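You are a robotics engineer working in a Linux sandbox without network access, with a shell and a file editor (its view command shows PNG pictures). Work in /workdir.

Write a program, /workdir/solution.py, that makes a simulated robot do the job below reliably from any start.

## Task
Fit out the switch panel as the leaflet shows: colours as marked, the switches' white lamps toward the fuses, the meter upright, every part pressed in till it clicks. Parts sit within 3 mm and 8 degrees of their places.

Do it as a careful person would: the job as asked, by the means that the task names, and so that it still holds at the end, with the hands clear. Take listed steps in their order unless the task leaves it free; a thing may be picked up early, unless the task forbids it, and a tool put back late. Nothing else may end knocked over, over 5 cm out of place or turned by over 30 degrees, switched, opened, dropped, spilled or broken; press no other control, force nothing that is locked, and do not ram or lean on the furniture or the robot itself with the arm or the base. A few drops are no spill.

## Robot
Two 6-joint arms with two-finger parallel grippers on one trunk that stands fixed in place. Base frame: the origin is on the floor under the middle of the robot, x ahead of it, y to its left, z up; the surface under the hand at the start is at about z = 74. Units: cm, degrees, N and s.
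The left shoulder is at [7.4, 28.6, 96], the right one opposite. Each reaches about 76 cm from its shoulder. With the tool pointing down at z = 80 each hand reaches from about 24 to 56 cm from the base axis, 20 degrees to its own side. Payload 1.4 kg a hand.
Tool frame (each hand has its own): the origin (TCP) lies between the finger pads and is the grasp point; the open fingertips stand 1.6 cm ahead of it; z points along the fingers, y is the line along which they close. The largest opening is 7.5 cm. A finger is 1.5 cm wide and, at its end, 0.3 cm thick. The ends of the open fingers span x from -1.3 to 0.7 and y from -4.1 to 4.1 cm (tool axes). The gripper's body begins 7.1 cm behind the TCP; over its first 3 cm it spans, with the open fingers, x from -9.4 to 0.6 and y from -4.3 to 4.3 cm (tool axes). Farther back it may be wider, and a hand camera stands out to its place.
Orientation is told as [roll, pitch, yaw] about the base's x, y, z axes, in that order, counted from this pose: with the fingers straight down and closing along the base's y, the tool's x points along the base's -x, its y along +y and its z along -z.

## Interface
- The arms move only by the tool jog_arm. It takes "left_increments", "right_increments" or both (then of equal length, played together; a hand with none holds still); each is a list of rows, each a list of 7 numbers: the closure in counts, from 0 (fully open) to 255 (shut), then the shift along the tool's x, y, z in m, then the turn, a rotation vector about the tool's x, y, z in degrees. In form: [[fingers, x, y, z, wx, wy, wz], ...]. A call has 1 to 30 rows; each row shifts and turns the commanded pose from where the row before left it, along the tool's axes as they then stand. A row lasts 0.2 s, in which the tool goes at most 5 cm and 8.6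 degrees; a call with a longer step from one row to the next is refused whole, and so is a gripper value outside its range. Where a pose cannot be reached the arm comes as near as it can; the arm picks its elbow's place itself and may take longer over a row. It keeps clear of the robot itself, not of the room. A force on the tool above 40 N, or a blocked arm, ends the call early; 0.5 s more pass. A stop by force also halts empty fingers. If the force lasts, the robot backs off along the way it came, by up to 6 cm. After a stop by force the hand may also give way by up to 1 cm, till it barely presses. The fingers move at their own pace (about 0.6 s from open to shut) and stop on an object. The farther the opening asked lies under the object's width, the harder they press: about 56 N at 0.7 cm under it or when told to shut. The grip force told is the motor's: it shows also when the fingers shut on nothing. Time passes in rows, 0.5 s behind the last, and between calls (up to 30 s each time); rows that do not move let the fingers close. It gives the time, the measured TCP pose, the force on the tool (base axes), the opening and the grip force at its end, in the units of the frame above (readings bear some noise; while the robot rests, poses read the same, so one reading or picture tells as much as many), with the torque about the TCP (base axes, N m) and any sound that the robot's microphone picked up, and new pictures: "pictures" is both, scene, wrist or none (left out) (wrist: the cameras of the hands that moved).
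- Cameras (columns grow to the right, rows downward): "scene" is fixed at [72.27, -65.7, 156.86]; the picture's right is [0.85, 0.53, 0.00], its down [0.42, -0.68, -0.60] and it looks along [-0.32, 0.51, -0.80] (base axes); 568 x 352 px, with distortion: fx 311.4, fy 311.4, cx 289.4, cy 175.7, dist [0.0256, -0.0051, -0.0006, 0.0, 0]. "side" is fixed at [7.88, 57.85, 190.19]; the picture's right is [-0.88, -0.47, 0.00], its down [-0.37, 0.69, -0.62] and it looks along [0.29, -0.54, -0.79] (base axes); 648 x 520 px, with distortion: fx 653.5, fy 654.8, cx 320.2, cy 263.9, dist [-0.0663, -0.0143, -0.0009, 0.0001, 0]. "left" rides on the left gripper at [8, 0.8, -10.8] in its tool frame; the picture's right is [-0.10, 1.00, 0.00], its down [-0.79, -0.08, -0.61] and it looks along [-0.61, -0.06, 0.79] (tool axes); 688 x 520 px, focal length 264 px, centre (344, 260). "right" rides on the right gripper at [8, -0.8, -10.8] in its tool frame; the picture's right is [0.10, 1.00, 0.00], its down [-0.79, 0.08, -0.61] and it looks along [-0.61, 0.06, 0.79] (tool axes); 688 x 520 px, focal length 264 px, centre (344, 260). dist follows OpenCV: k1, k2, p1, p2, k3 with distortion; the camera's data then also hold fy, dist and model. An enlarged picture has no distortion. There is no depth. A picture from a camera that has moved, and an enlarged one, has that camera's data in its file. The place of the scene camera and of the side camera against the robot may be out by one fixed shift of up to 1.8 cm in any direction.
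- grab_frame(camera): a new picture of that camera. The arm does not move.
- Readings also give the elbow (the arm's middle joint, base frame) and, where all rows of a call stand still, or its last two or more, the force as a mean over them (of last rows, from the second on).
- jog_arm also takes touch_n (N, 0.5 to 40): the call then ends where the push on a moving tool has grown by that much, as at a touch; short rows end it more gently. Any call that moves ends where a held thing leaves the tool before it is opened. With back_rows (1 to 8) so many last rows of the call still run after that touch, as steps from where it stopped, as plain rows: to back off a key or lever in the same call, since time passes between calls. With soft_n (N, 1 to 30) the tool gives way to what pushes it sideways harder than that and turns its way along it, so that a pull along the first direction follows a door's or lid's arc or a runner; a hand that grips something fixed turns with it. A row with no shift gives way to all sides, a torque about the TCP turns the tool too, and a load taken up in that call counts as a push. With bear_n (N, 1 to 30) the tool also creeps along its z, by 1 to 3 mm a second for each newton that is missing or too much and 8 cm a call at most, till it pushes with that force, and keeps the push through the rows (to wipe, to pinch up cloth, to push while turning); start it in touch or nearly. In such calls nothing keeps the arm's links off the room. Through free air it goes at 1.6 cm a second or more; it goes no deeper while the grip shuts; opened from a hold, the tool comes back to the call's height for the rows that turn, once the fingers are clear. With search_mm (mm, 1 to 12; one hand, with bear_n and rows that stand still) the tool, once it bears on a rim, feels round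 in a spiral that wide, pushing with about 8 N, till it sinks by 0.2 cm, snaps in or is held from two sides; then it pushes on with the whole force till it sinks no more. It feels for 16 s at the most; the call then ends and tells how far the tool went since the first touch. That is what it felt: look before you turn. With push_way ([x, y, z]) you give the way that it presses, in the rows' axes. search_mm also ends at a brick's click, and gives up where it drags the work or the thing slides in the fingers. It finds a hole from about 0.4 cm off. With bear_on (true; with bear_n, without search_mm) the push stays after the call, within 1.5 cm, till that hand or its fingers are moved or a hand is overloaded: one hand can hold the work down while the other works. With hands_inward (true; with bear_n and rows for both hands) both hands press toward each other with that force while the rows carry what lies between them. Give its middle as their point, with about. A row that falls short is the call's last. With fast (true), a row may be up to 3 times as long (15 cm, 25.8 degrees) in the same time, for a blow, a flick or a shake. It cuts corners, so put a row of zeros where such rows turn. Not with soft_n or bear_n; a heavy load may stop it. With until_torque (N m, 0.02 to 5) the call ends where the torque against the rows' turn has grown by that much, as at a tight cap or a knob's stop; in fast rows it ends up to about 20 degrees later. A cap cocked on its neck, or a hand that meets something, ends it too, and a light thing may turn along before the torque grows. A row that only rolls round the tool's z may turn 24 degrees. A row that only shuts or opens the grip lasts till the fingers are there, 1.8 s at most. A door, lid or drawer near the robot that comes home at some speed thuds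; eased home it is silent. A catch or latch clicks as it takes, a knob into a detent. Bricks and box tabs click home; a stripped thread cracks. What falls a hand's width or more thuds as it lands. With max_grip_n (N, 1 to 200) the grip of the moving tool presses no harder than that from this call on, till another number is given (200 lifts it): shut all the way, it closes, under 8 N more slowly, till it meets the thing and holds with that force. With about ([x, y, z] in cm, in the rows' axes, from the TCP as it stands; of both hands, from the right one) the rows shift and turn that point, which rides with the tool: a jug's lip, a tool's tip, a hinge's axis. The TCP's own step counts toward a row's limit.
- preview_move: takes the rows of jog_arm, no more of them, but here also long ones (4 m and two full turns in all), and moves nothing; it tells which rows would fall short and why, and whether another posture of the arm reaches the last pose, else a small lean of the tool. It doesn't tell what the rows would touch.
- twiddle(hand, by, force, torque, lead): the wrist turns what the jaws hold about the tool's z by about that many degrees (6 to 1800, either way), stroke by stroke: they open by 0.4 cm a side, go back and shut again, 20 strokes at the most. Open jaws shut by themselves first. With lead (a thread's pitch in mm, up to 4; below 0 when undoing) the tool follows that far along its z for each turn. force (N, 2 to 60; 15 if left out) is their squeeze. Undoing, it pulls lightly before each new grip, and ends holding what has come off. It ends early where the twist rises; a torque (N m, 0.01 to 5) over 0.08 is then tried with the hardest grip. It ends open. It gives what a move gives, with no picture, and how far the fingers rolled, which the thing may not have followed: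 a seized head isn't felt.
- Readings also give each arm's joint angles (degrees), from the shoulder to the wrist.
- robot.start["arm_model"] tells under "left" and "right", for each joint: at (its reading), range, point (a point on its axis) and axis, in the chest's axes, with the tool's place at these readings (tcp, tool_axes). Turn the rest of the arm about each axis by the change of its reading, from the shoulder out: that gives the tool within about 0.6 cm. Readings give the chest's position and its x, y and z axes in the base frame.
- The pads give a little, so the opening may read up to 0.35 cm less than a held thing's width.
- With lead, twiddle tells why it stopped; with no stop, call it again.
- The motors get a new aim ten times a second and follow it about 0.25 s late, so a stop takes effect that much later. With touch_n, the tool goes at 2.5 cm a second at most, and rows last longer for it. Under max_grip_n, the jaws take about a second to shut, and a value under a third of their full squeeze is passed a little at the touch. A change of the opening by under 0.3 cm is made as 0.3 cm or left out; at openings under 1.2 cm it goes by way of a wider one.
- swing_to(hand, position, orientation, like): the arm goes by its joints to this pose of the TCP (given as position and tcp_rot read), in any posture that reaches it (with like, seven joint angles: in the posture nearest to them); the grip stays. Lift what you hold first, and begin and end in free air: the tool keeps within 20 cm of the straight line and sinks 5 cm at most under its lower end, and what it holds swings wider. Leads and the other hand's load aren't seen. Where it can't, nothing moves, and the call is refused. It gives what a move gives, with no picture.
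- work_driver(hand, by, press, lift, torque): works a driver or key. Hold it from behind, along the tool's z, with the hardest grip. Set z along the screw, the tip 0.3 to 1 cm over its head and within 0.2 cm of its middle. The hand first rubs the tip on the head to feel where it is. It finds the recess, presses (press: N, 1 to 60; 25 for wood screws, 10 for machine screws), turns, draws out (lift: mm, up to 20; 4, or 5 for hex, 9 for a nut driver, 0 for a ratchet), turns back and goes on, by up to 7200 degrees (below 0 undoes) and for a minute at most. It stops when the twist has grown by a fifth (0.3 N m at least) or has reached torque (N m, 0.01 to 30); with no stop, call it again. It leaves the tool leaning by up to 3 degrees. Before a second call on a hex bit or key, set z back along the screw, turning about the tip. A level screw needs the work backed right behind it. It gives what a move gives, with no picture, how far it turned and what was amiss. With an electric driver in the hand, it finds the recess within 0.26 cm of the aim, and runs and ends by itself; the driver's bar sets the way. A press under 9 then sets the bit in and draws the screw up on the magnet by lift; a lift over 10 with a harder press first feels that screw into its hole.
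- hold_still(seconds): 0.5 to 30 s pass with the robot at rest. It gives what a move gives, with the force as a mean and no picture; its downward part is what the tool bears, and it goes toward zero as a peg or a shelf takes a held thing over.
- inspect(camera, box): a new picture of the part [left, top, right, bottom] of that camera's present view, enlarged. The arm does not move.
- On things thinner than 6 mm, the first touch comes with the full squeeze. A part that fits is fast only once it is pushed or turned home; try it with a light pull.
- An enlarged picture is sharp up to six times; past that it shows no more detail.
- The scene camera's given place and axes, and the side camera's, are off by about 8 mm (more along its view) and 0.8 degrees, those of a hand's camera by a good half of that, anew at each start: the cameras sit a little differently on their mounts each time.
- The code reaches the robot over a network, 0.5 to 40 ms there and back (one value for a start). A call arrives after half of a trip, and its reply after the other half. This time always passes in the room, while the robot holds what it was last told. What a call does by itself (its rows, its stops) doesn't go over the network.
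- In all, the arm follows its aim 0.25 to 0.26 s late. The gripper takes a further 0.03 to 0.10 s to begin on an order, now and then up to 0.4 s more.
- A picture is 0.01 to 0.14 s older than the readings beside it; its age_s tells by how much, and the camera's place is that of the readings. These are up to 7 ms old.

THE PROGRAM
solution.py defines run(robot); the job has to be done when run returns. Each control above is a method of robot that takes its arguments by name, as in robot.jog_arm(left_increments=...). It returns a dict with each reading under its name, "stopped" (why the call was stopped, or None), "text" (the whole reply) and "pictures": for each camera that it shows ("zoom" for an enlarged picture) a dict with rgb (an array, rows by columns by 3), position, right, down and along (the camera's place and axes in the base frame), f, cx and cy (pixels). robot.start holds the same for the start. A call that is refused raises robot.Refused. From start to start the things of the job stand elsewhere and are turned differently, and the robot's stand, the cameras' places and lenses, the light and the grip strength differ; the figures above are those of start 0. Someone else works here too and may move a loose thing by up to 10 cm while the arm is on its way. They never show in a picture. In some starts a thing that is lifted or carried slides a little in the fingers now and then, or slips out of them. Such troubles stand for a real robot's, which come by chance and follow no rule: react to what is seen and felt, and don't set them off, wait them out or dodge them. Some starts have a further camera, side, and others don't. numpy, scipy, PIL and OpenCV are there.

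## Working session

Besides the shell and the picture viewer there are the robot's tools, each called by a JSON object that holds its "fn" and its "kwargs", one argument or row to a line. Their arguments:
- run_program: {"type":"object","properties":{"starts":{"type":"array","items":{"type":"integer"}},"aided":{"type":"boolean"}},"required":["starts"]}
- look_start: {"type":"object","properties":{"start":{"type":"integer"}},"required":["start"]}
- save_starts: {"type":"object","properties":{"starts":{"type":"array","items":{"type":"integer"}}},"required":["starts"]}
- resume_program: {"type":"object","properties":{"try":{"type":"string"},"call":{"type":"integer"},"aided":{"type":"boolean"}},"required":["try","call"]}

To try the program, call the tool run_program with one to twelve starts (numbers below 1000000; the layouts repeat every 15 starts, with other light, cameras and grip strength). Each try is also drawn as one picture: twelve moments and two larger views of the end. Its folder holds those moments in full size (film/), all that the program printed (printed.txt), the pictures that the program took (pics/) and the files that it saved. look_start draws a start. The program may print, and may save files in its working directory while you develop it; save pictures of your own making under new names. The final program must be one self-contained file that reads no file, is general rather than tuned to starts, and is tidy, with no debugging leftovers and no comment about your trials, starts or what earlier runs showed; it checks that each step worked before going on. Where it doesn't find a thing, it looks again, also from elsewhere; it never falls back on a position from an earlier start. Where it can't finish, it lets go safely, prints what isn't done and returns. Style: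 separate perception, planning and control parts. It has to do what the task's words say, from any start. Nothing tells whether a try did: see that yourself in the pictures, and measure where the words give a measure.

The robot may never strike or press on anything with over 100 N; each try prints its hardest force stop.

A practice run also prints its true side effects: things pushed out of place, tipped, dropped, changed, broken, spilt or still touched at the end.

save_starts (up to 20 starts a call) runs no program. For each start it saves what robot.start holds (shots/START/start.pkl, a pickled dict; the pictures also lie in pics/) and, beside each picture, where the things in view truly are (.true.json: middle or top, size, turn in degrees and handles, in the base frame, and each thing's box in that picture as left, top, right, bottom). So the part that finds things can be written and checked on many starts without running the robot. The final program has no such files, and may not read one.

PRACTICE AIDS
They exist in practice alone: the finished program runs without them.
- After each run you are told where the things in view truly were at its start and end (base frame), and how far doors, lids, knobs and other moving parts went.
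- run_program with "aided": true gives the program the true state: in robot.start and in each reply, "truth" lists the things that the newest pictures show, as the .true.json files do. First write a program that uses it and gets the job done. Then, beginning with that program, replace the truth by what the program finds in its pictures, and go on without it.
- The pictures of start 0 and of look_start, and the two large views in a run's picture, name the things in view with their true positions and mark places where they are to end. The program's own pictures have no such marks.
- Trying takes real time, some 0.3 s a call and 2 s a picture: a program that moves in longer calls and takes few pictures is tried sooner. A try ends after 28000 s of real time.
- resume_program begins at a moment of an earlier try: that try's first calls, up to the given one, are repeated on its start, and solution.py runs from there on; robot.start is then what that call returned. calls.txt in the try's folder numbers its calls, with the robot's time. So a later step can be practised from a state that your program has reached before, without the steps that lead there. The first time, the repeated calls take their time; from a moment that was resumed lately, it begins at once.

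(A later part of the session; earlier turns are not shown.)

```bash
cd /workdir && cat src/i_looking.py src/g1_routes.py
```

```text
# =============================================================================================
# The job: going about and looking
# =============================================================================================

PARKED = {hand: np.array([SIDE[hand] * 35, -12, 88, 72, 0, 0]) for hand in HANDS}
BENCH = np.array([[x, y, TABLE + 0.3] for x in np.arange(24, 80, 1.5) for y in np.arange(-64, 48, 2.0)])
PANEL_SPOTS = np.array([[x, y, 0] for x in (-13.5, -8, 0, 8, 13.5) for y in (-6.8, 6.8)], float)


class Lookout:
    """Moves the arms through free air, one at a time, and keeps the scene up to date."""

    def __init__(self, robot):
        self.arms = {}
        self.arms.update({hand: Arm(robot, hand, self.arms) for hand in HANDS})
        self.chains = [arm.chain for arm in self.arms.values()]
        self.scene = Scene()
        self.active = None

    def park(self):
        if self.active:
            self.go(self.active, PARKED[self.active.hand], settle=False)
            self.active = None

    def room(self, arm):
        load = apply(arm.grip.pose, arm.grip.kind.skin) if arm.grip else None
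        return Room(arm.chain, self.scene.bodies(), arm.opening, load)

    def go(self, arm, q, settle=True):
        """Takes an arm to these joint angles, after the other has made room."""
        if self.active is not arm:
            self.park()
            self.active = arm
        route = self.room(arm).route(arm.aim + SAG, q) if joint_margin(q) >= 0 else None
        if route is None:
            raise Setback("there is no free way")
        arm.move(route, settle, step=2.5 if arm.grip else 3.8)

    def viewpoints(self, arm, points, distances, elevations, without=None):
        """Free joint angles from which the hand's camera shows these points, and the shares shown."""
        q = gazes(arm.chain, points.mean(axis=0), distances, elevations, range(0, 360, 30))
        q = q[self.room(arm).gap(q) > 3]
        blinds = self.scene.blinds(without) if without else []
        shares = in_sight(arm.chain, q, points, blinds, arm.opening, arm.framing()).mean(axis=1)
        kept = shares >= max(0.88 * shares.max(initial=0), 0.4)
        return q[kept], shares[kept]

    def overlook(self, arm, x, y):
        """A wide view of the bench around a place, from high above and from the arm's side."""
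        target = np.array([x, y, TABLE])
        way = heading(arm.chain.base[:3, 3] - target)
        q = gazes(arm.chain, target, (34, 40, 46), (50, 60, 70, 80), [way], [18])
        q = q[self.room(arm).gap(q) > 5]
        if not len(q):
            raise Setback("there is no viewpoint")
        eyes = apply(arm.chain.tool(q), arm.chain.mount[:3, 3])
        self.go(arm, q[np.argmin(np.abs(q[:, 5]) + 3 * np.linalg.norm(eyes - target - 42 * EZ, axis=1))])
        return arm.look()

    def stand_by(self):
        """Draws both arms in, and has each camera learn the bench's colour."""
        for arm in self.arms.values():
            arm.reset_aim()
            arm.move([PARKED[arm.hand]], settle=False)
        for arm in self.arms.values():
            arm.wood = wood_colour(self.overlook(arm, 45, SIDE[arm.hand] * 25).rgb)
            self.sight_fingertips(arm)

    def seek_panel(self):
        for y, hand in ((0, "right"), (0, "left"), (-25, "right"), (25, "left")):
            fit = find_panel(self.overlook(self.arms[hand], 50, y))
            if fit:
                self.scene.panel = levelled(fit.pose)
                return
        raise Setback("the panel is not to be seen")

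    def sight_panel(self, arm, lost):
        guess = self.scene.panel
        for anew in (lost, True):
            if anew:
                fit = find_panel(arm.look())
                guess = fit.pose if fit else guess
            view = arm.look_at(apply(guess, PANEL.vertices), 14)
            fit = fit_shape(PANEL, guess, [view], [4, 4, 4, 3, 3, 3],
                            (1.5, 1, 0.7, 0.4, 0.25, 0.15, 0.08, 0.06))
            if fit.share > 0.6 and fit.count > 250:
                return Sighting(arm.chain, arm.q, fit)
        return None

    def sight_fingertips(self, arm):
        for side in {-1, 1} - {np.sign(tip[1]) for tip, _ in arm.chain.fingertips}:
            tip = np.array([0.6, side * (arm.opening / 2 + 0.185), 1.58])
            ray = find_fingertip(arm.look_at(apply(arm.tool, [tip])), arm.tool, tip)
            if ray is not None:
                arm.chain.fingertips.append((tip, ray))

    def calibrate_arms(self):
        """Has each arm view the panel from many sides; again if the sightings do not agree."""
        for _ in range(3):
            self.seek_panel()
            sightings = []
            for arm in self.arms.values():
                known = []
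                choices, _ = self.viewpoints(arm, apply(self.scene.panel, PANEL_SPOTS), (19, 26, 33), (42, 60, 78))
                for _ in range(14):
                    q = most_telling(arm.chain, known, choices)
                    choices = choices[np.abs(choices - q).max(axis=1) > 1]
                    self.go(arm, q)
                    sighting = self.sight_panel(arm, lost=not known)
                    self.sight_fingertips(arm)
                    if sighting:
                        known.append(q)
                        sightings.append(sighting)
                        self.scene.panel = calibrate(sightings, self.scene.panel)
                    if len(known) == 10:
                        break
            if sum(sighting.miss(self.scene.panel) < 0.6 for sighting in sightings) >= 17:
                return
        raise Setback("the arms could not be calibrated")

    def survey_furniture(self):
        """Finds the leaflet and the wooden block."""
        scene, views = self.scene, []
        for places in (((62, 32), (62, 5), (62, -15), (66, -45)), ((45, -45), (40, -10), (40, 5), (42, 35))):
            views += [self.overlook(self.arms["left" if y > 0 else "right"], x, y) for x, y in places]
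            leaflet = find_leaflet(views)
            if leaflet is not None:
                scene.others[LEAFLET] = leaflet
                wooden_block = find_wooden_block(views, scene.blinds(without=WOODEN_BLOCK))
                if wooden_block is not None:
                    scene.others[WOODEN_BLOCK] = wooden_block
                    return
        if LEAFLET not in scene.others:
            raise Setback("the leaflet is not to be seen")

    def search_views(self, interest):
        """Wide views, one after another, each of the most that is still of interest on the bench."""
        blinds, choices = self.scene.blinds(), []
        for arm in self.arms.values():
            foot = arm.chain.base[:3, 3]
            q = np.concatenate([gazes(arm.chain, np.array([x, foot[1] + y, TABLE]), [34], (55, 75), range(0, 360, 45), [18])
                                for x in (32, 44, 56, 66) for y in range(-30, 31, 12)])
            q = q[self.room(arm).gap(q) > 4]
            q = q[::len(q) // 250 + 1]
            eyes = apply(arm.chain.tool(q), arm.chain.mount[:3, 3])
            sights = (in_sight(arm.chain, q, BENCH, blinds, arm.opening, arm.framing())
                      * ramp(np.linalg.norm(BENCH - eyes[:, None], axis=2), 60, 38))
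            choices += zip([arm] * len(q), q, sights)
        while True:
            arm, q, sight = max(choices, key=lambda choice: choice[2] @ interest * (1 + 0.4 * (choice[0] is self.active)))
            interest = interest * 0.05 ** sight
            try:
                self.go(arm, q)
                yield arm, arm.look()
            except Setback as setback:
                print(f"A viewpoint is left out: {setback}")
                yield arm, None

    def seek(self, kinds, near=None, count=14):
        """Searches the bench for these parts, first around a place where they may be."""
        scene, examined = self.scene, []
        interest = np.ones(len(BENCH)) if near is None else 1 / (1 + np.sum((BENCH - near)[:, :2] ** 2, axis=1) / 60) ** 2
        for arm, view in itertools.islice(self.search_views(interest), count):
            colours = {colour for kind in kinds if kind not in scene.loose for colour in kind.colours}
            blinds = [body.planes for body in scene.part_bodies() + scene.furniture([LEAFLET])]
            for colour, place, on_wood in find_blobs(view, colours, blinds) if view else ():
                missing = [kind for kind in kinds if kind not in scene.loose and colour in kind.colours]
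                on_panel = ray_entry(scene.tops()[0][1], view.eye, place[None], 0.5)[0] < 1
                if (missing and np.linalg.norm(place - view.eye) < 58
                        and (near is not None and colour != "black" if on_panel else on_wood)
                        and gap_to(scene.part_bodies(), np.r_[place, 0][None]) > 0.5
                        and sum(c == colour and np.linalg.norm(p - place) < 2 for c, p in examined) < 3):
                    examined.append((colour, place))
                    self.examine(arm, missing, place, 2)
            if all(kind in scene.loose for kind in kinds):
                return

    def examine(self, arm, kinds, place, slack):
        """Takes an enlarged picture of a place, and notes the part that lies there."""
        reach = 1.2 * max(kind.shape.radius for kind in kinds) + slack
        view = arm.look_at(place + corners([-reach, -reach, 0], [reach, reach, 1]) * [0.8, 0.8, 1])
        blinds = self.scene.blinds(without=kinds[0])
        finding = recognise(kinds, view.with_blinds(blinds), place, slack, self.scene.tops())
        if finding:
            self.scene.loose[finding.kind] = finding.pose
        return finding

    def close_views(self, kind, points, elevations, count=3):
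        """Takes a hand to one viewpoint after another that shows these points, each from a new side."""
        choices = []
        for arm in sorted(self.arms.values(), key=lambda arm: arm is not self.active):
            q, shares = self.viewpoints(arm, points, (18, 26, 36), elevations, without=kind)
            ways = apply(arm.chain.tool(q), arm.chain.mount[:3, 3]) - points.mean(axis=0)
            costs = (np.abs(q - arm.q).max(axis=1) / 60 + np.linalg.norm(ways, axis=1) / 10 - 6 * shares
                     + 1.5 * (arm is not self.active))
            choices += zip(costs, [arm] * len(q), q, ways)
        for _ in range(count if choices else 0):
            _, arm, q, way = min(choices, key=lambda choice: choice[0])
            choices = [(cost + 3 * (angle_between(way, other) < 35), *rest, other) for cost, *rest, other in choices]
            self.go(arm, q)
            yield arm

    def measure(self, kind, near):
        """Finds out how a loose part lies, beginning where it is expected."""
        scene = self.scene
        expected = scene.loose.pop(kind, None)
        centre = near if expected is None else apply(expected, kind.shape.centre)
        points = centre + corners([-2, -2, 0], [2, 2, 0.5]) if expected is None else apply(expected, kind.skin)
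        for arm in self.close_views(kind, points[points[:, 2] > TABLE + 0.2], (55, 70, 85), count=2):
            if expected is not None:
                view = arm.look_at(apply(expected, kind.corners), 14).with_blinds(scene.blinds())
                finding = best_of(track(kind, T, view) for T in either_way(kind, expected))
                if finding.share > 0.8 and finding.sure and finding.in_sight > 0.6:
                    scene.loose[kind] = finding.pose
                    return
            if self.examine(arm, [kind], centre, 3.5):
                return
        self.seek([kind], centre)
        if kind not in scene.loose:
            raise Setback(f"the {kind.name} is not to be seen")

    def measure_fitted(self, kind):
        """Finds out how deep a part stands in its place; if it is not there, it counts as lost."""
        scene = self.scene
        place = scene.panel @ scene.fitted[kind]
        points = apply(place, kind.skin)
        for arm in self.close_views(kind, points[points[:, 2] > points[:, 2].max() - 0.3], (40, 55)):
            reach = kind.shape.radius + 3
            view = arm.look_at(place[:3, 3] + corners([-reach, -reach, 0.8], [reach, reach, 2]))
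            panel = near_panel(scene.panel, view.with_blinds(body.planes for body in scene.part_bodies()))
            if panel is None:
                self.seek_panel()
                raise Setback("the panel is not where it was")
            scene.panel = levelled(panel)
            finding = plugged_finding(kind, panel, view.with_blinds(scene.blinds(without=kind)))
            if finding.sure:
                scene.fitted[kind] = inv(panel) @ finding.pose
                return True
        del scene.fitted[kind]
        return False
# =============================================================================================
# Planning: room, routes and viewpoints
# =============================================================================================

FAR = 6.0       # gaps wider than this are all alike


def box_planes(low, high):
    return np.c_[np.r_[np.eye(3), -np.eye(3)], np.r_[-np.asarray(high, float), low]]


class Body:
    """A convex obstacle."""

    def __init__(self, T, planes, points):
        self.planes = moved_planes(T, planes)
        points = apply(T, points)
        self.low, self.high = points.min(axis=0), points.max(axis=0)

    @staticmethod
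    def box(low, high, T=np.eye(4)):
        return Body(T, box_planes(low, high), corners(low, high))


def gap_to(bodies, balls, far=FAR):
    """For each set of balls in a stack, its least distance from the bodies."""
    flat = balls.reshape(-1, 4)
    gaps = np.full(len(flat), far)
    if not len(flat):
        return np.zeros(balls.shape[:-2])
    low, high = (flat[:, :3] - flat[:, 3:]).T - far, (flat[:, :3] + flat[:, 3:]).T + far
    lowest, highest = low.min(axis=1), high.max(axis=1)
    for body in bodies:
        if np.all(lowest < body.high) and np.all(highest > body.low):
            near = np.nonzero(low[2] < body.high[2])[0]
            for axis in (0, 1):
                near = near[(low[axis, near] < body.high[axis]) & (high[axis, near] > body.low[axis])]
            distance = (body.planes[:, :3] @ flat[near, :3].T + body.planes[:, 3:]).max(axis=0)
            gaps[near] = np.minimum(gaps[near], distance - flat[near, 3])
    return gaps.reshape(balls.shape[:-1]).min(axis=-1)


def height_of(balls):
    """How far each set of balls stays above the table."""
    return (balls[..., 2] - balls[..., 3]).min(axis=-1) - TABLE


def stand_bodies(chain):
    """The robot's stand and the feet of its arms, with the room that the robot keeps to them."""
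    x, y, z = chain.base[:3, 3]
    middle = y - SIDE[chain.hand] * 30
    return ([Body.box([x - 20, middle - 42, 0], [x + 11, middle + 42, z - 4.5]),
             Body.box([x - 20, middle - 6, 0], [x - 2, middle + 6, 200])]
            + [Body.box([x - 7, foot - 7, 0], [x + 8, foot + 7, z + 6]) for foot in (middle - 30, middle + 30)])


class Room:
    """What one arm has to keep clear of, with what it holds."""

    def __init__(self, chain, bodies, opening, load=None):
        self.chain, self.bodies = chain, bodies
        self.stand = stand_bodies(chain)
        self.hand = hand_balls(opening)
        if load is not None:
            self.hand = np.r_[self.hand, np.c_[load, np.zeros(len(load))]]

    def arm_gap(self, frames):
        """The gap of the arm's links to things, and of the hand to the robot itself."""
        arm, hand = link_balls(frames), carried(frames[-1], HAND_BALLS)
        to_upper_arm = np.linalg.norm(hand[..., None, :3] - arm[..., None, :5, :3], axis=-1)
        to_upper_arm = (to_upper_arm - hand[..., 3:] - arm[..., None, :5, 3]).min(axis=(-1, -2))
        return np.min([gap_to(self.bodies, arm), height_of(arm), gap_to(self.stand, hand) + 1,
                       gap_to(self.stand, arm[..., -4:, :]) + 1, to_upper_arm + 1], axis=0)

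    def gap(self, q):
        frames = self.chain.frames(q)
        hand = carried(frames[-1], self.hand)
        return np.min([self.arm_gap(frames), gap_to(self.bodies, hand), height_of(hand)], axis=0)

    def leg_is_free(self, start, end, wanted, ends):
        """Whether a straight leg keeps the wanted gap; near the route's ends a smaller one does."""
        path = np.linspace(start, end, int(np.abs(end - start).max() / 2) + 3)
        tips = self.chain.tool(path)[:, :3, 3]
        needed = np.min([np.full(len(path), wanted)]
                        + [gap - 0.15 + 0.3 * np.linalg.norm(tips - tip, axis=1) for tip, gap in ends],
                        axis=0)
        return np.all(self.gap(path) >= needed)

    def raised(self, q, height):
        """Joints for the tool lifted by so much; drawn in as well where that is out of reach."""
        T = self.chain.tool(q)
        inward = unit((self.chain.base[:3, 3] - T[:3, 3]) * [1, 1, 0])
        for share in (0, 0.3, 0.7):
            lifted = self.chain.joints_for(shift(height * (EZ + share * inward)) @ T)
            if joint_margin(lifted) > 1:
                return lifted
        return np.clip(q - height * np.array([0, 1.0, 0.2, 0, 0, 0]), JOINT_LOW, JOINT_HIGH)

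    def route(self, start, goal, wanted=3.0):
        """Waypoints from one set of joint angles to another, or None."""
        ends = [(self.chain.tool(q)[:3, 3], self.gap(q)) for q in (start, goal)]
        known = {}

        def free(waypoints):
            legs = list(zip([start] + waypoints, waypoints))
            for a, b in legs:
                key = a.tobytes() + b.tobytes()
                if key not in known:
                    known[key] = self.leg_is_free(a, b, wanted, ends)
                if not known[key]:
                    return False
            return True

        def ways(q):
            return [[]] + [[self.raised(q, h) for h in heights] for heights in ([4], [4, 9], [4, 16])]

        def drawn_in(q):
            return np.array([q[0], -5, 85, 65, 0, q[5]])

        options = sorted(itertools.product(ways(start), ways(goal)), key=lambda o: len(o[0] + o[1]))
        for detour in ([], [drawn_in(goal)], [drawn_in(start)], [drawn_in(start), drawn_in(goal)]):
            for out, back in options:
                if free(out + detour + back[::-1] + [goal]):
                    return out + detour + back[::-1] + [goal]
        return self.route(start, goal, wanted / 2) if wanted > 1 else None


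def gazes(chain, target, distances, elevations, azimuths, lifts=(18, 28)):
    """Joint angles at which the camera has the target in the clear part of its picture.

    Elevation and azimuth tell from where it is seen; lift is its angle above the picture's middle.
    """
    distance, elevation, azimuth, lift, spin = np.array(list(itertools.product(
        distances, elevations, azimuths, lifts, range(0, 360, 20))), float).T
    cameras = (shift(target) @ turn(EZ, azimuth) @ turn(EY, -90 - elevation) @ turn(EZ, spin)
               @ shift(-distance[:, None] * EZ) @ turn(EX, -lift))
    q = chain.joints_for(cameras @ inv(chain.mount))
    return q[joint_margin(q) > 6]


def in_sight(chain, q, points, blinds, opening, framing):
    """For each set of joint angles, which of the points the hand's camera would show."""
    own = View(framing.rgb, framing.lens, chain.mount, WOOD, hand_blinds(np.eye(4), opening))
    tools = chain.tool(q)
    local = apply(inv(tools), points)
    seen = own.shows(local.reshape(-1, 3), border=20, grown=0.4).reshape(local.shape[:2])
    for row, eye in zip(seen, apply(tools, chain.mount[:3, 3])):
        for planes in blinds:
            row[row] = ray_entry(planes, eye, points[row]) > 1
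    return seen
```

```bash
cd /workdir && cat src/g2_grasps.py src/g3_transfers.py
```

```text
# =============================================================================================
# Planning: grasps
# =============================================================================================

PAD = Prism("black", [[0.6, -0.3], [0.6, 1.58], [-0.48, 1.58], [-1.87, -0.3]], 0, 1).planes[:4]
JAW_ROOM = 0.6          # how far each finger stands off a part before it is gripped
HELD = turn(EX, -3) @ shift(-0.75 * EZ)     # a part's pose in its hole by the time it is let go


def profile(kind, axis):
    """Cells that cover the part as seen along an axis, and where it begins and ends at each."""
    shape = kind.shape
    lines = [[0.0] if along else np.linspace(low, high, 2 * int(max((high - low) / 0.13, 12)) + 1)[1::2]
             for along, low, high in zip(axis, shape.low, shape.high)]
    cells = np.array(list(itertools.product(*lines)))
    low, high = (side * 1e4 * (1 - np.min([ray_entry(solid.planes, side * 1e4 * axis, cells)
                                           for solid in kind.solids], axis=0)) for side in (-1, 1))
    area = np.prod([line[1] - line[0] for line in lines if len(line) > 1])
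    inside = np.isfinite(low)
    return cells[inside], low[inside], high[inside], area


def pinches(kind, axis):
    """For each way of turning the hand about the axis: tool poses on the part, widths and flaws."""
    cells, low, high, area = profile(kind, axis)
    lines = [[0.0] if along else np.linspace(first - 0.3, last + 0.3, 15)
             for along, first, last in zip(axis, kind.shape.low, kind.shape.high)]
    tips = np.array(list(itertools.product(*lines)))
    for side, angle in itertools.product((1, -1), np.arange(0, 360, 6 if kind.shape.radius > 2.7 else 3)):
        R = rot(angle * axis) @ align(EY, side * axis)
        normals = R[:, ::2] @ PAD[:, :2].T
        outside = ((cells @ normals).T[:, None].astype(np.float32)
                   - (tips @ normals - PAD[:, :2] @ TIP[::2] - PAD[:, 3]).T[..., None].astype(np.float32)
                   ).max(axis=0)
        width = np.where(outside < 0.14, high - low, 0).max(axis=1)
        touched = (outside < -0.06) & (high - low > width[:, None] - 0.03)
        count = touched.sum(axis=1)
        good = count * area > 0.1
        touched, count = touched[good], count[good, None]
        middle = touched @ (cells + np.outer(low + high, axis) / 2) / count
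        poses = pose(R, tips[good] + np.outer(middle @ axis, axis) - R @ TIP)
        flaws = (1.5 * ramp(np.sqrt(count[:, 0] * area), 0.9, 0.3)
                 + 0.1 * np.linalg.norm(middle - kind.shape.centre, axis=1))
        for stretch in np.unique(np.round(middle[:, 0] / 5)):
            chosen = np.round(middle[:, 0] / 5) == stretch
            yield poses[chosen], width[good][chosen], flaws[chosen]


class Grasps:
    """The useful grasps of a kind of part: the tool's pose on it, the width, the opening, a cost."""

    known = {}

    def __init__(self, kind):
        floors = np.array([T[2] for T in kind.rests + [shift(PANEL_HEIGHT * EZ) @ kind.mouth @ HELD,
                                                      shift(-0.25 * EZ) @ HELD]])
        pairs = [(i, j) for i in range(len(kind.rests)) for j in [*range(len(kind.steady)), -1]]
        rows = []
        for axis in kind.jaws:
            opening = (kind.shape.high - kind.shape.low) @ axis + 2 * JAW_ROOM
            balls = hand_balls(opening)
            for poses, widths, flaws in pinches(kind, axis):
                placed = carried(poses, balls)
                heights = placed[..., :3] @ floors[:, :3].T + floors[:, 3] - placed[..., 3:]
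                heights[:, np.linalg.norm(balls[:, :3] - TIP, axis=1) > 6, -1] = np.inf
                heights = heights.min(axis=1)
                costs = np.where(heights > 0.02, cramped(heights), np.inf)
                costs[:, -1] += costs[:, -2]
                totals = np.array([flaws + costs[:, i] + costs[:, j] for i, j in pairs])
                for k in set(totals.argmin(axis=1)[np.isfinite(totals.min(axis=1))]):
                    rows.append((poses[k], widths[k], opening, flaws[k]))
        self.poses, self.widths, self.openings, self.costs = map(np.array, zip(*rows))

    @classmethod
    def of(cls, kind):
        key = kind.shape.vertices.tobytes()
        if key not in cls.known:
            cls.known[key] = cls(kind)
        return cls.known[key]


def cramped(gap):
    """The cost of leaving only this gap."""
    return np.maximum(0.4 - gap, 0) + 4 * np.maximum(-gap, 0)


def askew_pinches(kind, start, reachable):
    """Like Grasps, but at random angles to a lying part: enough to fetch it from a bad place."""
    random = np.random.default_rng(0)
    inside = random.uniform(kind.shape.low, kind.shape.high, (1200, 3))
    speck = np.prod(kind.shape.high - kind.shape.low) / len(inside)
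    inside = apply(start, inside[np.any([(inside @ solid.planes[:, :3].T + solid.planes[:, 3]).max(axis=1) < 0
                                         for solid in kind.solids], axis=0)])
    cant = np.interp(np.ptp(inside[:, 2]), [0.5, 2.4], [3, 18])
    yaws, cants, leans = random.uniform([0, -cant, -54], [360, cant, 38], (60000, 3)).T
    tools = (shift(random.choice(inside, len(yaws))) @ turn(EZ, yaws) @ turn(EX, cants) @ turn(EY, -leans)
             @ pose(TOOL_DOWN) @ shift(0.6 * EZ - TIP))
    across = np.abs(tools[:, :3, 1] @ start[:3, :3])
    spans = (kind.shape.high - kind.shape.low)[across.argmax(axis=1)]
    skews = np.degrees(np.arccos(across.max(axis=1)))
    kept = np.nonzero((spans < 5.5) & (skews < 38) & reachable(tools))[0][:4000]
    tools, spans, skews = tools[kept], spans[kept], skews[kept]

    def between(grown):
        local = apply(inv(tools), inside)
        covered = (local[..., ::2] @ PAD[:3, :2].T + PAD[:3, 3]).max(axis=-1) < grown
        return (covered, np.where(covered, local[..., 1], 9).min(axis=1),
                np.where(covered, local[..., 1], -9).max(axis=1))

    _, low, high = between(0.4)
    openings = np.clip(high - low + 2 * JAW_ROOM, 0, WIDEST)
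    tools = tools @ shift(np.outer(low + high, EY) / 2)
    lowest = height_of(carried(tools, hand_balls(openings)))
    tools = shift(np.outer(np.maximum(0.08 - lowest, 0), EZ)) @ tools
    covered, low, high = between(-0.08)
    areas = covered.sum(axis=1) * speck / spans
    middles = covered @ inside / np.maximum(covered.sum(axis=1), 1)[:, None]
    offs = np.linalg.norm((middles - apply(start, kind.shape.centre))[:, :2], axis=1) / kind.shape.radius
    costs = 1.5 * ramp(np.sqrt(areas), 0.9, 0.3) + 2 * (skews / 38) ** 2 + 1.5 * offs
    good = (areas > 0.15) & (high - low > 0.75 * spans) & (high - low < openings - JAW_ROOM)
    return tools[good], spans[good], openings[good], costs[good]
# =============================================================================================
# Planning: from where a part lies to its place, by way of the table where one grasp won't do
# =============================================================================================


class Scene:
    """What is known of the bench: the panel, the parts in it and beside it, and the other things."""

    def __init__(self):
        self.panel = None
        self.loose = {}         # kind: pose
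        self.fitted = {}        # kind: pose in the panel's frame
        self.others = {}        # shape: pose
        self.surveyed = False

    def bodies(self, without=None):
        """The obstacles. Till the survey is done, all the bench counts, and more of it far out."""
        if not self.surveyed:
            far = 66 if self.panel is None else self.panel[0, 3] + 14
            return [Body.box([20, -90, 0], [99, 90, TABLE + 6]), Body.box([far, -90, 0], [99, 90, TABLE + 29])]
        return self.known_bodies(without)

    def furniture(self, shapes):
        poses = {PANEL: self.panel, **self.others}
        return [Body(poses[shape], solid.planes, solid.vertices)
                for shape in shapes if shape in poses for solid in shape.solids]

    def part_bodies(self, without=None):
        parts = {**self.loose, **{kind: self.panel @ T for kind, T in self.fitted.items()}}
        return [Body(T, kind.hull, kind.corners) for kind, T in parts.items() if kind is not without]

    def known_bodies(self, without=None):
        return self.furniture({PANEL, LEAFLET, WOODEN_BLOCK} - {without}) + self.part_bodies(without)

    def blinds(self, without=None):
        return [body.planes for body in self.known_bodies(without)]

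    def tops(self):
        """The level tops, besides the table, on which a part may lie: height and body."""
        things = [(PANEL, self.panel)] + [item for item in self.others.items() if item[0] is WOODEN_BLOCK]
        return [(T[2, 3] + shape.solids[0].top, moved_planes(T, shape.solids[0].planes)) for shape, T in things]

    def by_turn_of(self, kind):
        """The scene as it will be when the parts before this one are in the panel."""
        later = copy.copy(self)
        earlier = PARTS[:PARTS.index(kind)]
        later.loose = {other: T for other, T in self.loose.items() if other not in earlier}
        later.fitted = {other: other.seat for other in earlier}
        return later


class Transfer:
    """One carry: the hand, its pose on the part, and the part's pose before and after.

    Its purpose is to "fit" the part, to "turn" it over or round, or only to "fetch" it nearer.
    """

    def __init__(self, purpose, hand, grasp, width, opening, start, goal):
        self.purpose, self.hand, self.grasp = purpose, hand, grasp
        self.width, self.opening, self.start, self.goal = width, opening, start, goal


def tilt_of(tool):
    return angle_between(tool[..., :3, 2], -EZ)


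def tool_costs(chain, bodies, tools, openings, margin=2.0, least=0.01):
    """The cost of having the tool at each pose with each of its openings; inf if impossible."""
    room, costs = Room(chain, bodies, WIDEST), np.full(len(tools), np.inf)
    q = chain.joints_for(tools)
    reached = np.nonzero(joint_margin(q) > margin)[0]
    for chunk in np.array_split(reached, len(reached) // 300 + 1) if len(reached) else ():
        hand = carried(tools[chunk], hand_balls(openings[chunk]).reshape(len(chunk), -1, 4))
        gap = np.min([height_of(hand), gap_to(bodies, hand, far=0.5),
                      room.arm_gap(chain.frames(q[chunk])) - 1], axis=0)
        posture = ramp(joint_margin(q[chunk]), 25, 2) + 0.5 * (tilt_of(tools[chunk]) / 45) ** 2
        costs[chunk] = np.where(gap > least, cramped(gap) + posture, np.inf)
    return costs


def hold_costs(chain, bodies, grasps, poses, margin=2.0):
    """For each pose of the part and each grasp, the cost of holding it so."""
    balls = carried(grasps.poses, hand_balls(grasps.openings))
    costs = np.full((len(poses), len(balls)), np.inf)
    place, grasp = np.nonzero([(balls[..., :3] @ T[2, :3] + T[2, 3] - balls[..., 3]).min(axis=1) > TABLE
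                               for T in poses])
    costs[place, grasp] = tool_costs(chain, bodies, poses[place] @ grasps.poses[grasp],
                                     np.c_[grasps.openings, grasps.widths][grasp], margin)
    return costs


def free_spots(chains, bodies, radius):
    """Places to set a part down: one before each arm, and one between them."""
    feet = [chain.base[:3, 3] for chain in chains]
    offsets = np.array(list(itertools.product(range(-10, 17), range(-14, 15), [0])), float)
    spots = []
    for foot in [*feet, np.mean(feet, axis=0)]:
        places = np.array([foot[0] + 31, 0.9 * foot[1], TABLE]) + offsets
        space = gap_to(bodies, np.c_[places + 0.4 * EZ, np.full(len(places), radius)][:, None])
        best = np.argmax(space - 0.2 * np.linalg.norm(offsets, axis=1) - 99 * (space < 1))
        if space[best] >= 1:
            spots.append(places[best])
    return spots


def likeness_cost(doubt, chain, grasps):
    """An extra cost for grasps like that of a transfer that failed."""
    alike = np.einsum("gij,ij->g", grasps[:, :3, :3], doubt.grasp[:3, :3]) > 2.93
    return 0.7 * alike * (chain.hand == doubt.hand)


def next_transfer(chains, scene, kind, doubts=(), staged=False):
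    """The first carry of the cheapest way to the part's place, or None if there is no way.

    A part with a mark goes in only from an upright stand, where the mark was in plain sight.
    doubts are earlier transfers that failed; grasps like theirs cost more. A staged way
    leads by a free spot on the table in any case.
    """
    grasps, bodies = Grasps.of(kind), scene.bodies(without=kind)

    def costs_at(poses, **options):
        return np.concatenate([hold_costs(chain, bodies, grasps, poses, **options) for chain in chains], 1)

    starts = scene.loose[kind] @ kind.turns
    stages = np.array([shift(spot) @ turn(EZ, yaw) @ rest
                       for spot in free_spots(chains, bodies, kind.shape.radius)
                       for rest in kind.steady for yaw in range(0, 360, 18)]).reshape(-1, 4, 4)
    poses = np.r_[starts, stages]
    holds = costs_at(poses)
    for doubt in doubts:
        holds += np.concatenate([likeness_cost(doubt, chain, grasps.poses) for chain in chains])
    mouth = scene.panel @ kind.mouth
    inserts = costs_at(mouth @ np.array([shift(1.5 * EZ), HELD]), margin=5).sum(axis=0)
    takes = holds + 1.5 + np.tile(grasps.costs, len(chains))
    direct = takes + inserts
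    if kind.marked:
        direct[poses[:, 2, 2] < 0.9] = np.inf
    if staged:
        direct[:len(starts)] = np.inf
    remaining, puts = direct.min(axis=1), holds[len(starts):]
    for _ in range(3):
        onward = (puts + remaining[len(starts):, None]).min(axis=0, initial=np.inf)
        totals = np.minimum(direct, takes + onward)
        previous, remaining = remaining, totals.min(axis=1)
    start, way = np.unravel_index(totals[:len(starts)].argmin(), (len(starts), totals.shape[1]))
    if not np.isfinite(totals[start, way]):
        return None
    final = direct[start, way] == totals[start, way]
    goal = mouth if final else stages[np.argmin(puts[:, way] + previous[len(starts):])]
    arm, number = divmod(way, len(grasps.poses))
    return Transfer("fit" if final else "turn", chains[arm].hand, grasps.poses[number],
                    grasps.widths[number], grasps.openings[number], starts[start], goal)


def fetching_transfer(chains, scene, kind, doubts=()):
    """A carry that only brings the part to a free spot, or None."""
    start, bodies = scene.loose[kind], scene.bodies(without=kind)
    centre = apply(start, kind.shape.centre) * [1, 1, 0] + TABLE * EZ
    moves = np.array([shift(spot) @ turn(EZ, yaw) @ shift(-centre) for yaw in range(0, 360, 20)
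                      for spot in free_spots(chains, bodies, kind.shape.radius + 1)]).reshape(-1, 4, 4)
    best, lowest = None, np.inf
    for chain in chains:
        tools, widths, openings, costs = askew_pinches(
            kind, start, lambda tools: joint_margin(chain.joints_for(tools)) > 1)
        costs = costs + tool_costs(chain, bodies, tools, np.c_[openings, widths], margin=1)
        for doubt in doubts:
            costs += likeness_cost(doubt, chain, inv(start) @ tools)
        for k in np.argsort(costs)[:5]:
            totals = costs[k] + tool_costs(chain, bodies, moves @ tools[k], np.full(len(moves), openings[k]))
            if totals.min(initial=np.inf) < lowest:
                lowest = totals.min()
                best = Transfer("fetch", chain.hand, inv(start) @ tools[k], widths[k], openings[k],
                                start, moves[totals.argmin()] @ start)
    return best


class Grip:
    """A part in a hand: its pose in the tool's frame, and the opening that lets it go."""

    def __init__(self, kind, T, width, opening):
        self.kind, self.pose, self.width, self.opening = kind, T, width, opening

    def tools(self, part_poses):
        return part_poses @ inv(self.pose)

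    def costs(self, chain, bodies, part_poses):
        """The cost of holding the part at each of these poses; a slight brush is allowed for."""
        openings = np.tile([self.width, self.opening], (len(part_poses), 1))
        return tool_costs(chain, bodies, self.tools(part_poses), openings, margin=1, least=-0.2)


def resting_goal(chains, chain, scene, grip, wanted=None):
    """Where to set down a part as it now sits in the hand: as wanted if that can be done."""
    kind, bodies = grip.kind, scene.bodies()
    spots = free_spots(chains, bodies, kind.shape.radius)
    goals = np.array([shift(spot) @ turn(EZ, yaw) @ rest
                      for rest in kind.rests for spot in spots for yaw in range(0, 360, 18)])
    costs = 3 + np.repeat(3 * (np.arange(len(kind.rests)) >= len(kind.steady)), len(spots) * 20)
    if wanted is not None:
        goals, costs = np.r_[[wanted], goals], np.r_[0, costs - (goals[:, 2, :3] @ wanted[2, :3] > 0.99)]
    tips = np.array([0, 6, -6, 14, -14, 25, -25])
    tools = grip.tools(goals)
    goals = np.concatenate([tools @ about(TIP, turn(EY, tip)) @ grip.pose for tip in tips])
    lowest = np.minimum(apply(goals, kind.corners)[..., 2].min(axis=1) - TABLE,
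                        height_of(carried(grip.tools(goals), hand_balls(grip.width))))
    goals = shift(np.outer(-lowest, EZ)) @ goals
    drops = apply(goals, kind.corners)[..., 2].min(axis=1) - TABLE
    costs = np.add.outer(np.abs(tips) / 6, costs).ravel() + 4 * drops + grip.costs(chain, bodies, goals)
    return goals[np.argmin(costs)] if np.isfinite(costs.min(initial=np.inf)) else None


class Entry:
    """A way into a hole or over the rail, in the frame of its mouth.

    The part is tilted so that one corner leads; that corner is set down inside the hole and swept
    into the hole's own corner, and there the part is righted and lowered.
    """

    def __init__(self, kind, signs, slant, depth):
        way = np.r_[signs, 0.0]
        slopes = np.minimum(np.degrees(0.22 / kind.plug), 9) * signs
        self.tilt = about(way * [*kind.plug / 2, 0], pose(rot([-slopes[1], slopes[0], 0])))
        self.way = -way if kind.over else way
        self.first = shift(-self.way * [*np.minimum(kind.plug / 2, 0.3), 0]) @ self.tilt
        self.swept = shift(0.15 * self.way - 0.25 * EZ) @ self.tilt
        self.depth, self.last = depth, slant @ shift(-depth * EZ)


def entries(chain, bodies, grip, mouth):
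    """The possible ways in for a part as it sits in the hand, the easiest first."""
    kind = grip.kind
    slants = [np.eye(4)] + [turn(axis, angle) for axis in (EX, EY) for angle in (-3, 3)]
    ends = list(itertools.product(slants, (0.75, 0.6, 0.45)))
    costs = grip.costs(chain, bodies, np.array([mouth @ slant @ shift(-depth * EZ) for slant, depth in ends]))
    costs += [0.3 * (slant is not slants[0]) + 0.75 - depth for slant, depth in ends]
    ways = [Entry(kind, np.array(signs), *ends[np.argmin(costs)]) for signs in itertools.product((1, -1), repeat=2)]
    costs = costs.min() + grip.costs(chain, bodies, np.array([mouth @ way.swept for way in ways]))
    return [ways[k] for k in np.argsort(costs) if np.isfinite(costs[k])]
```

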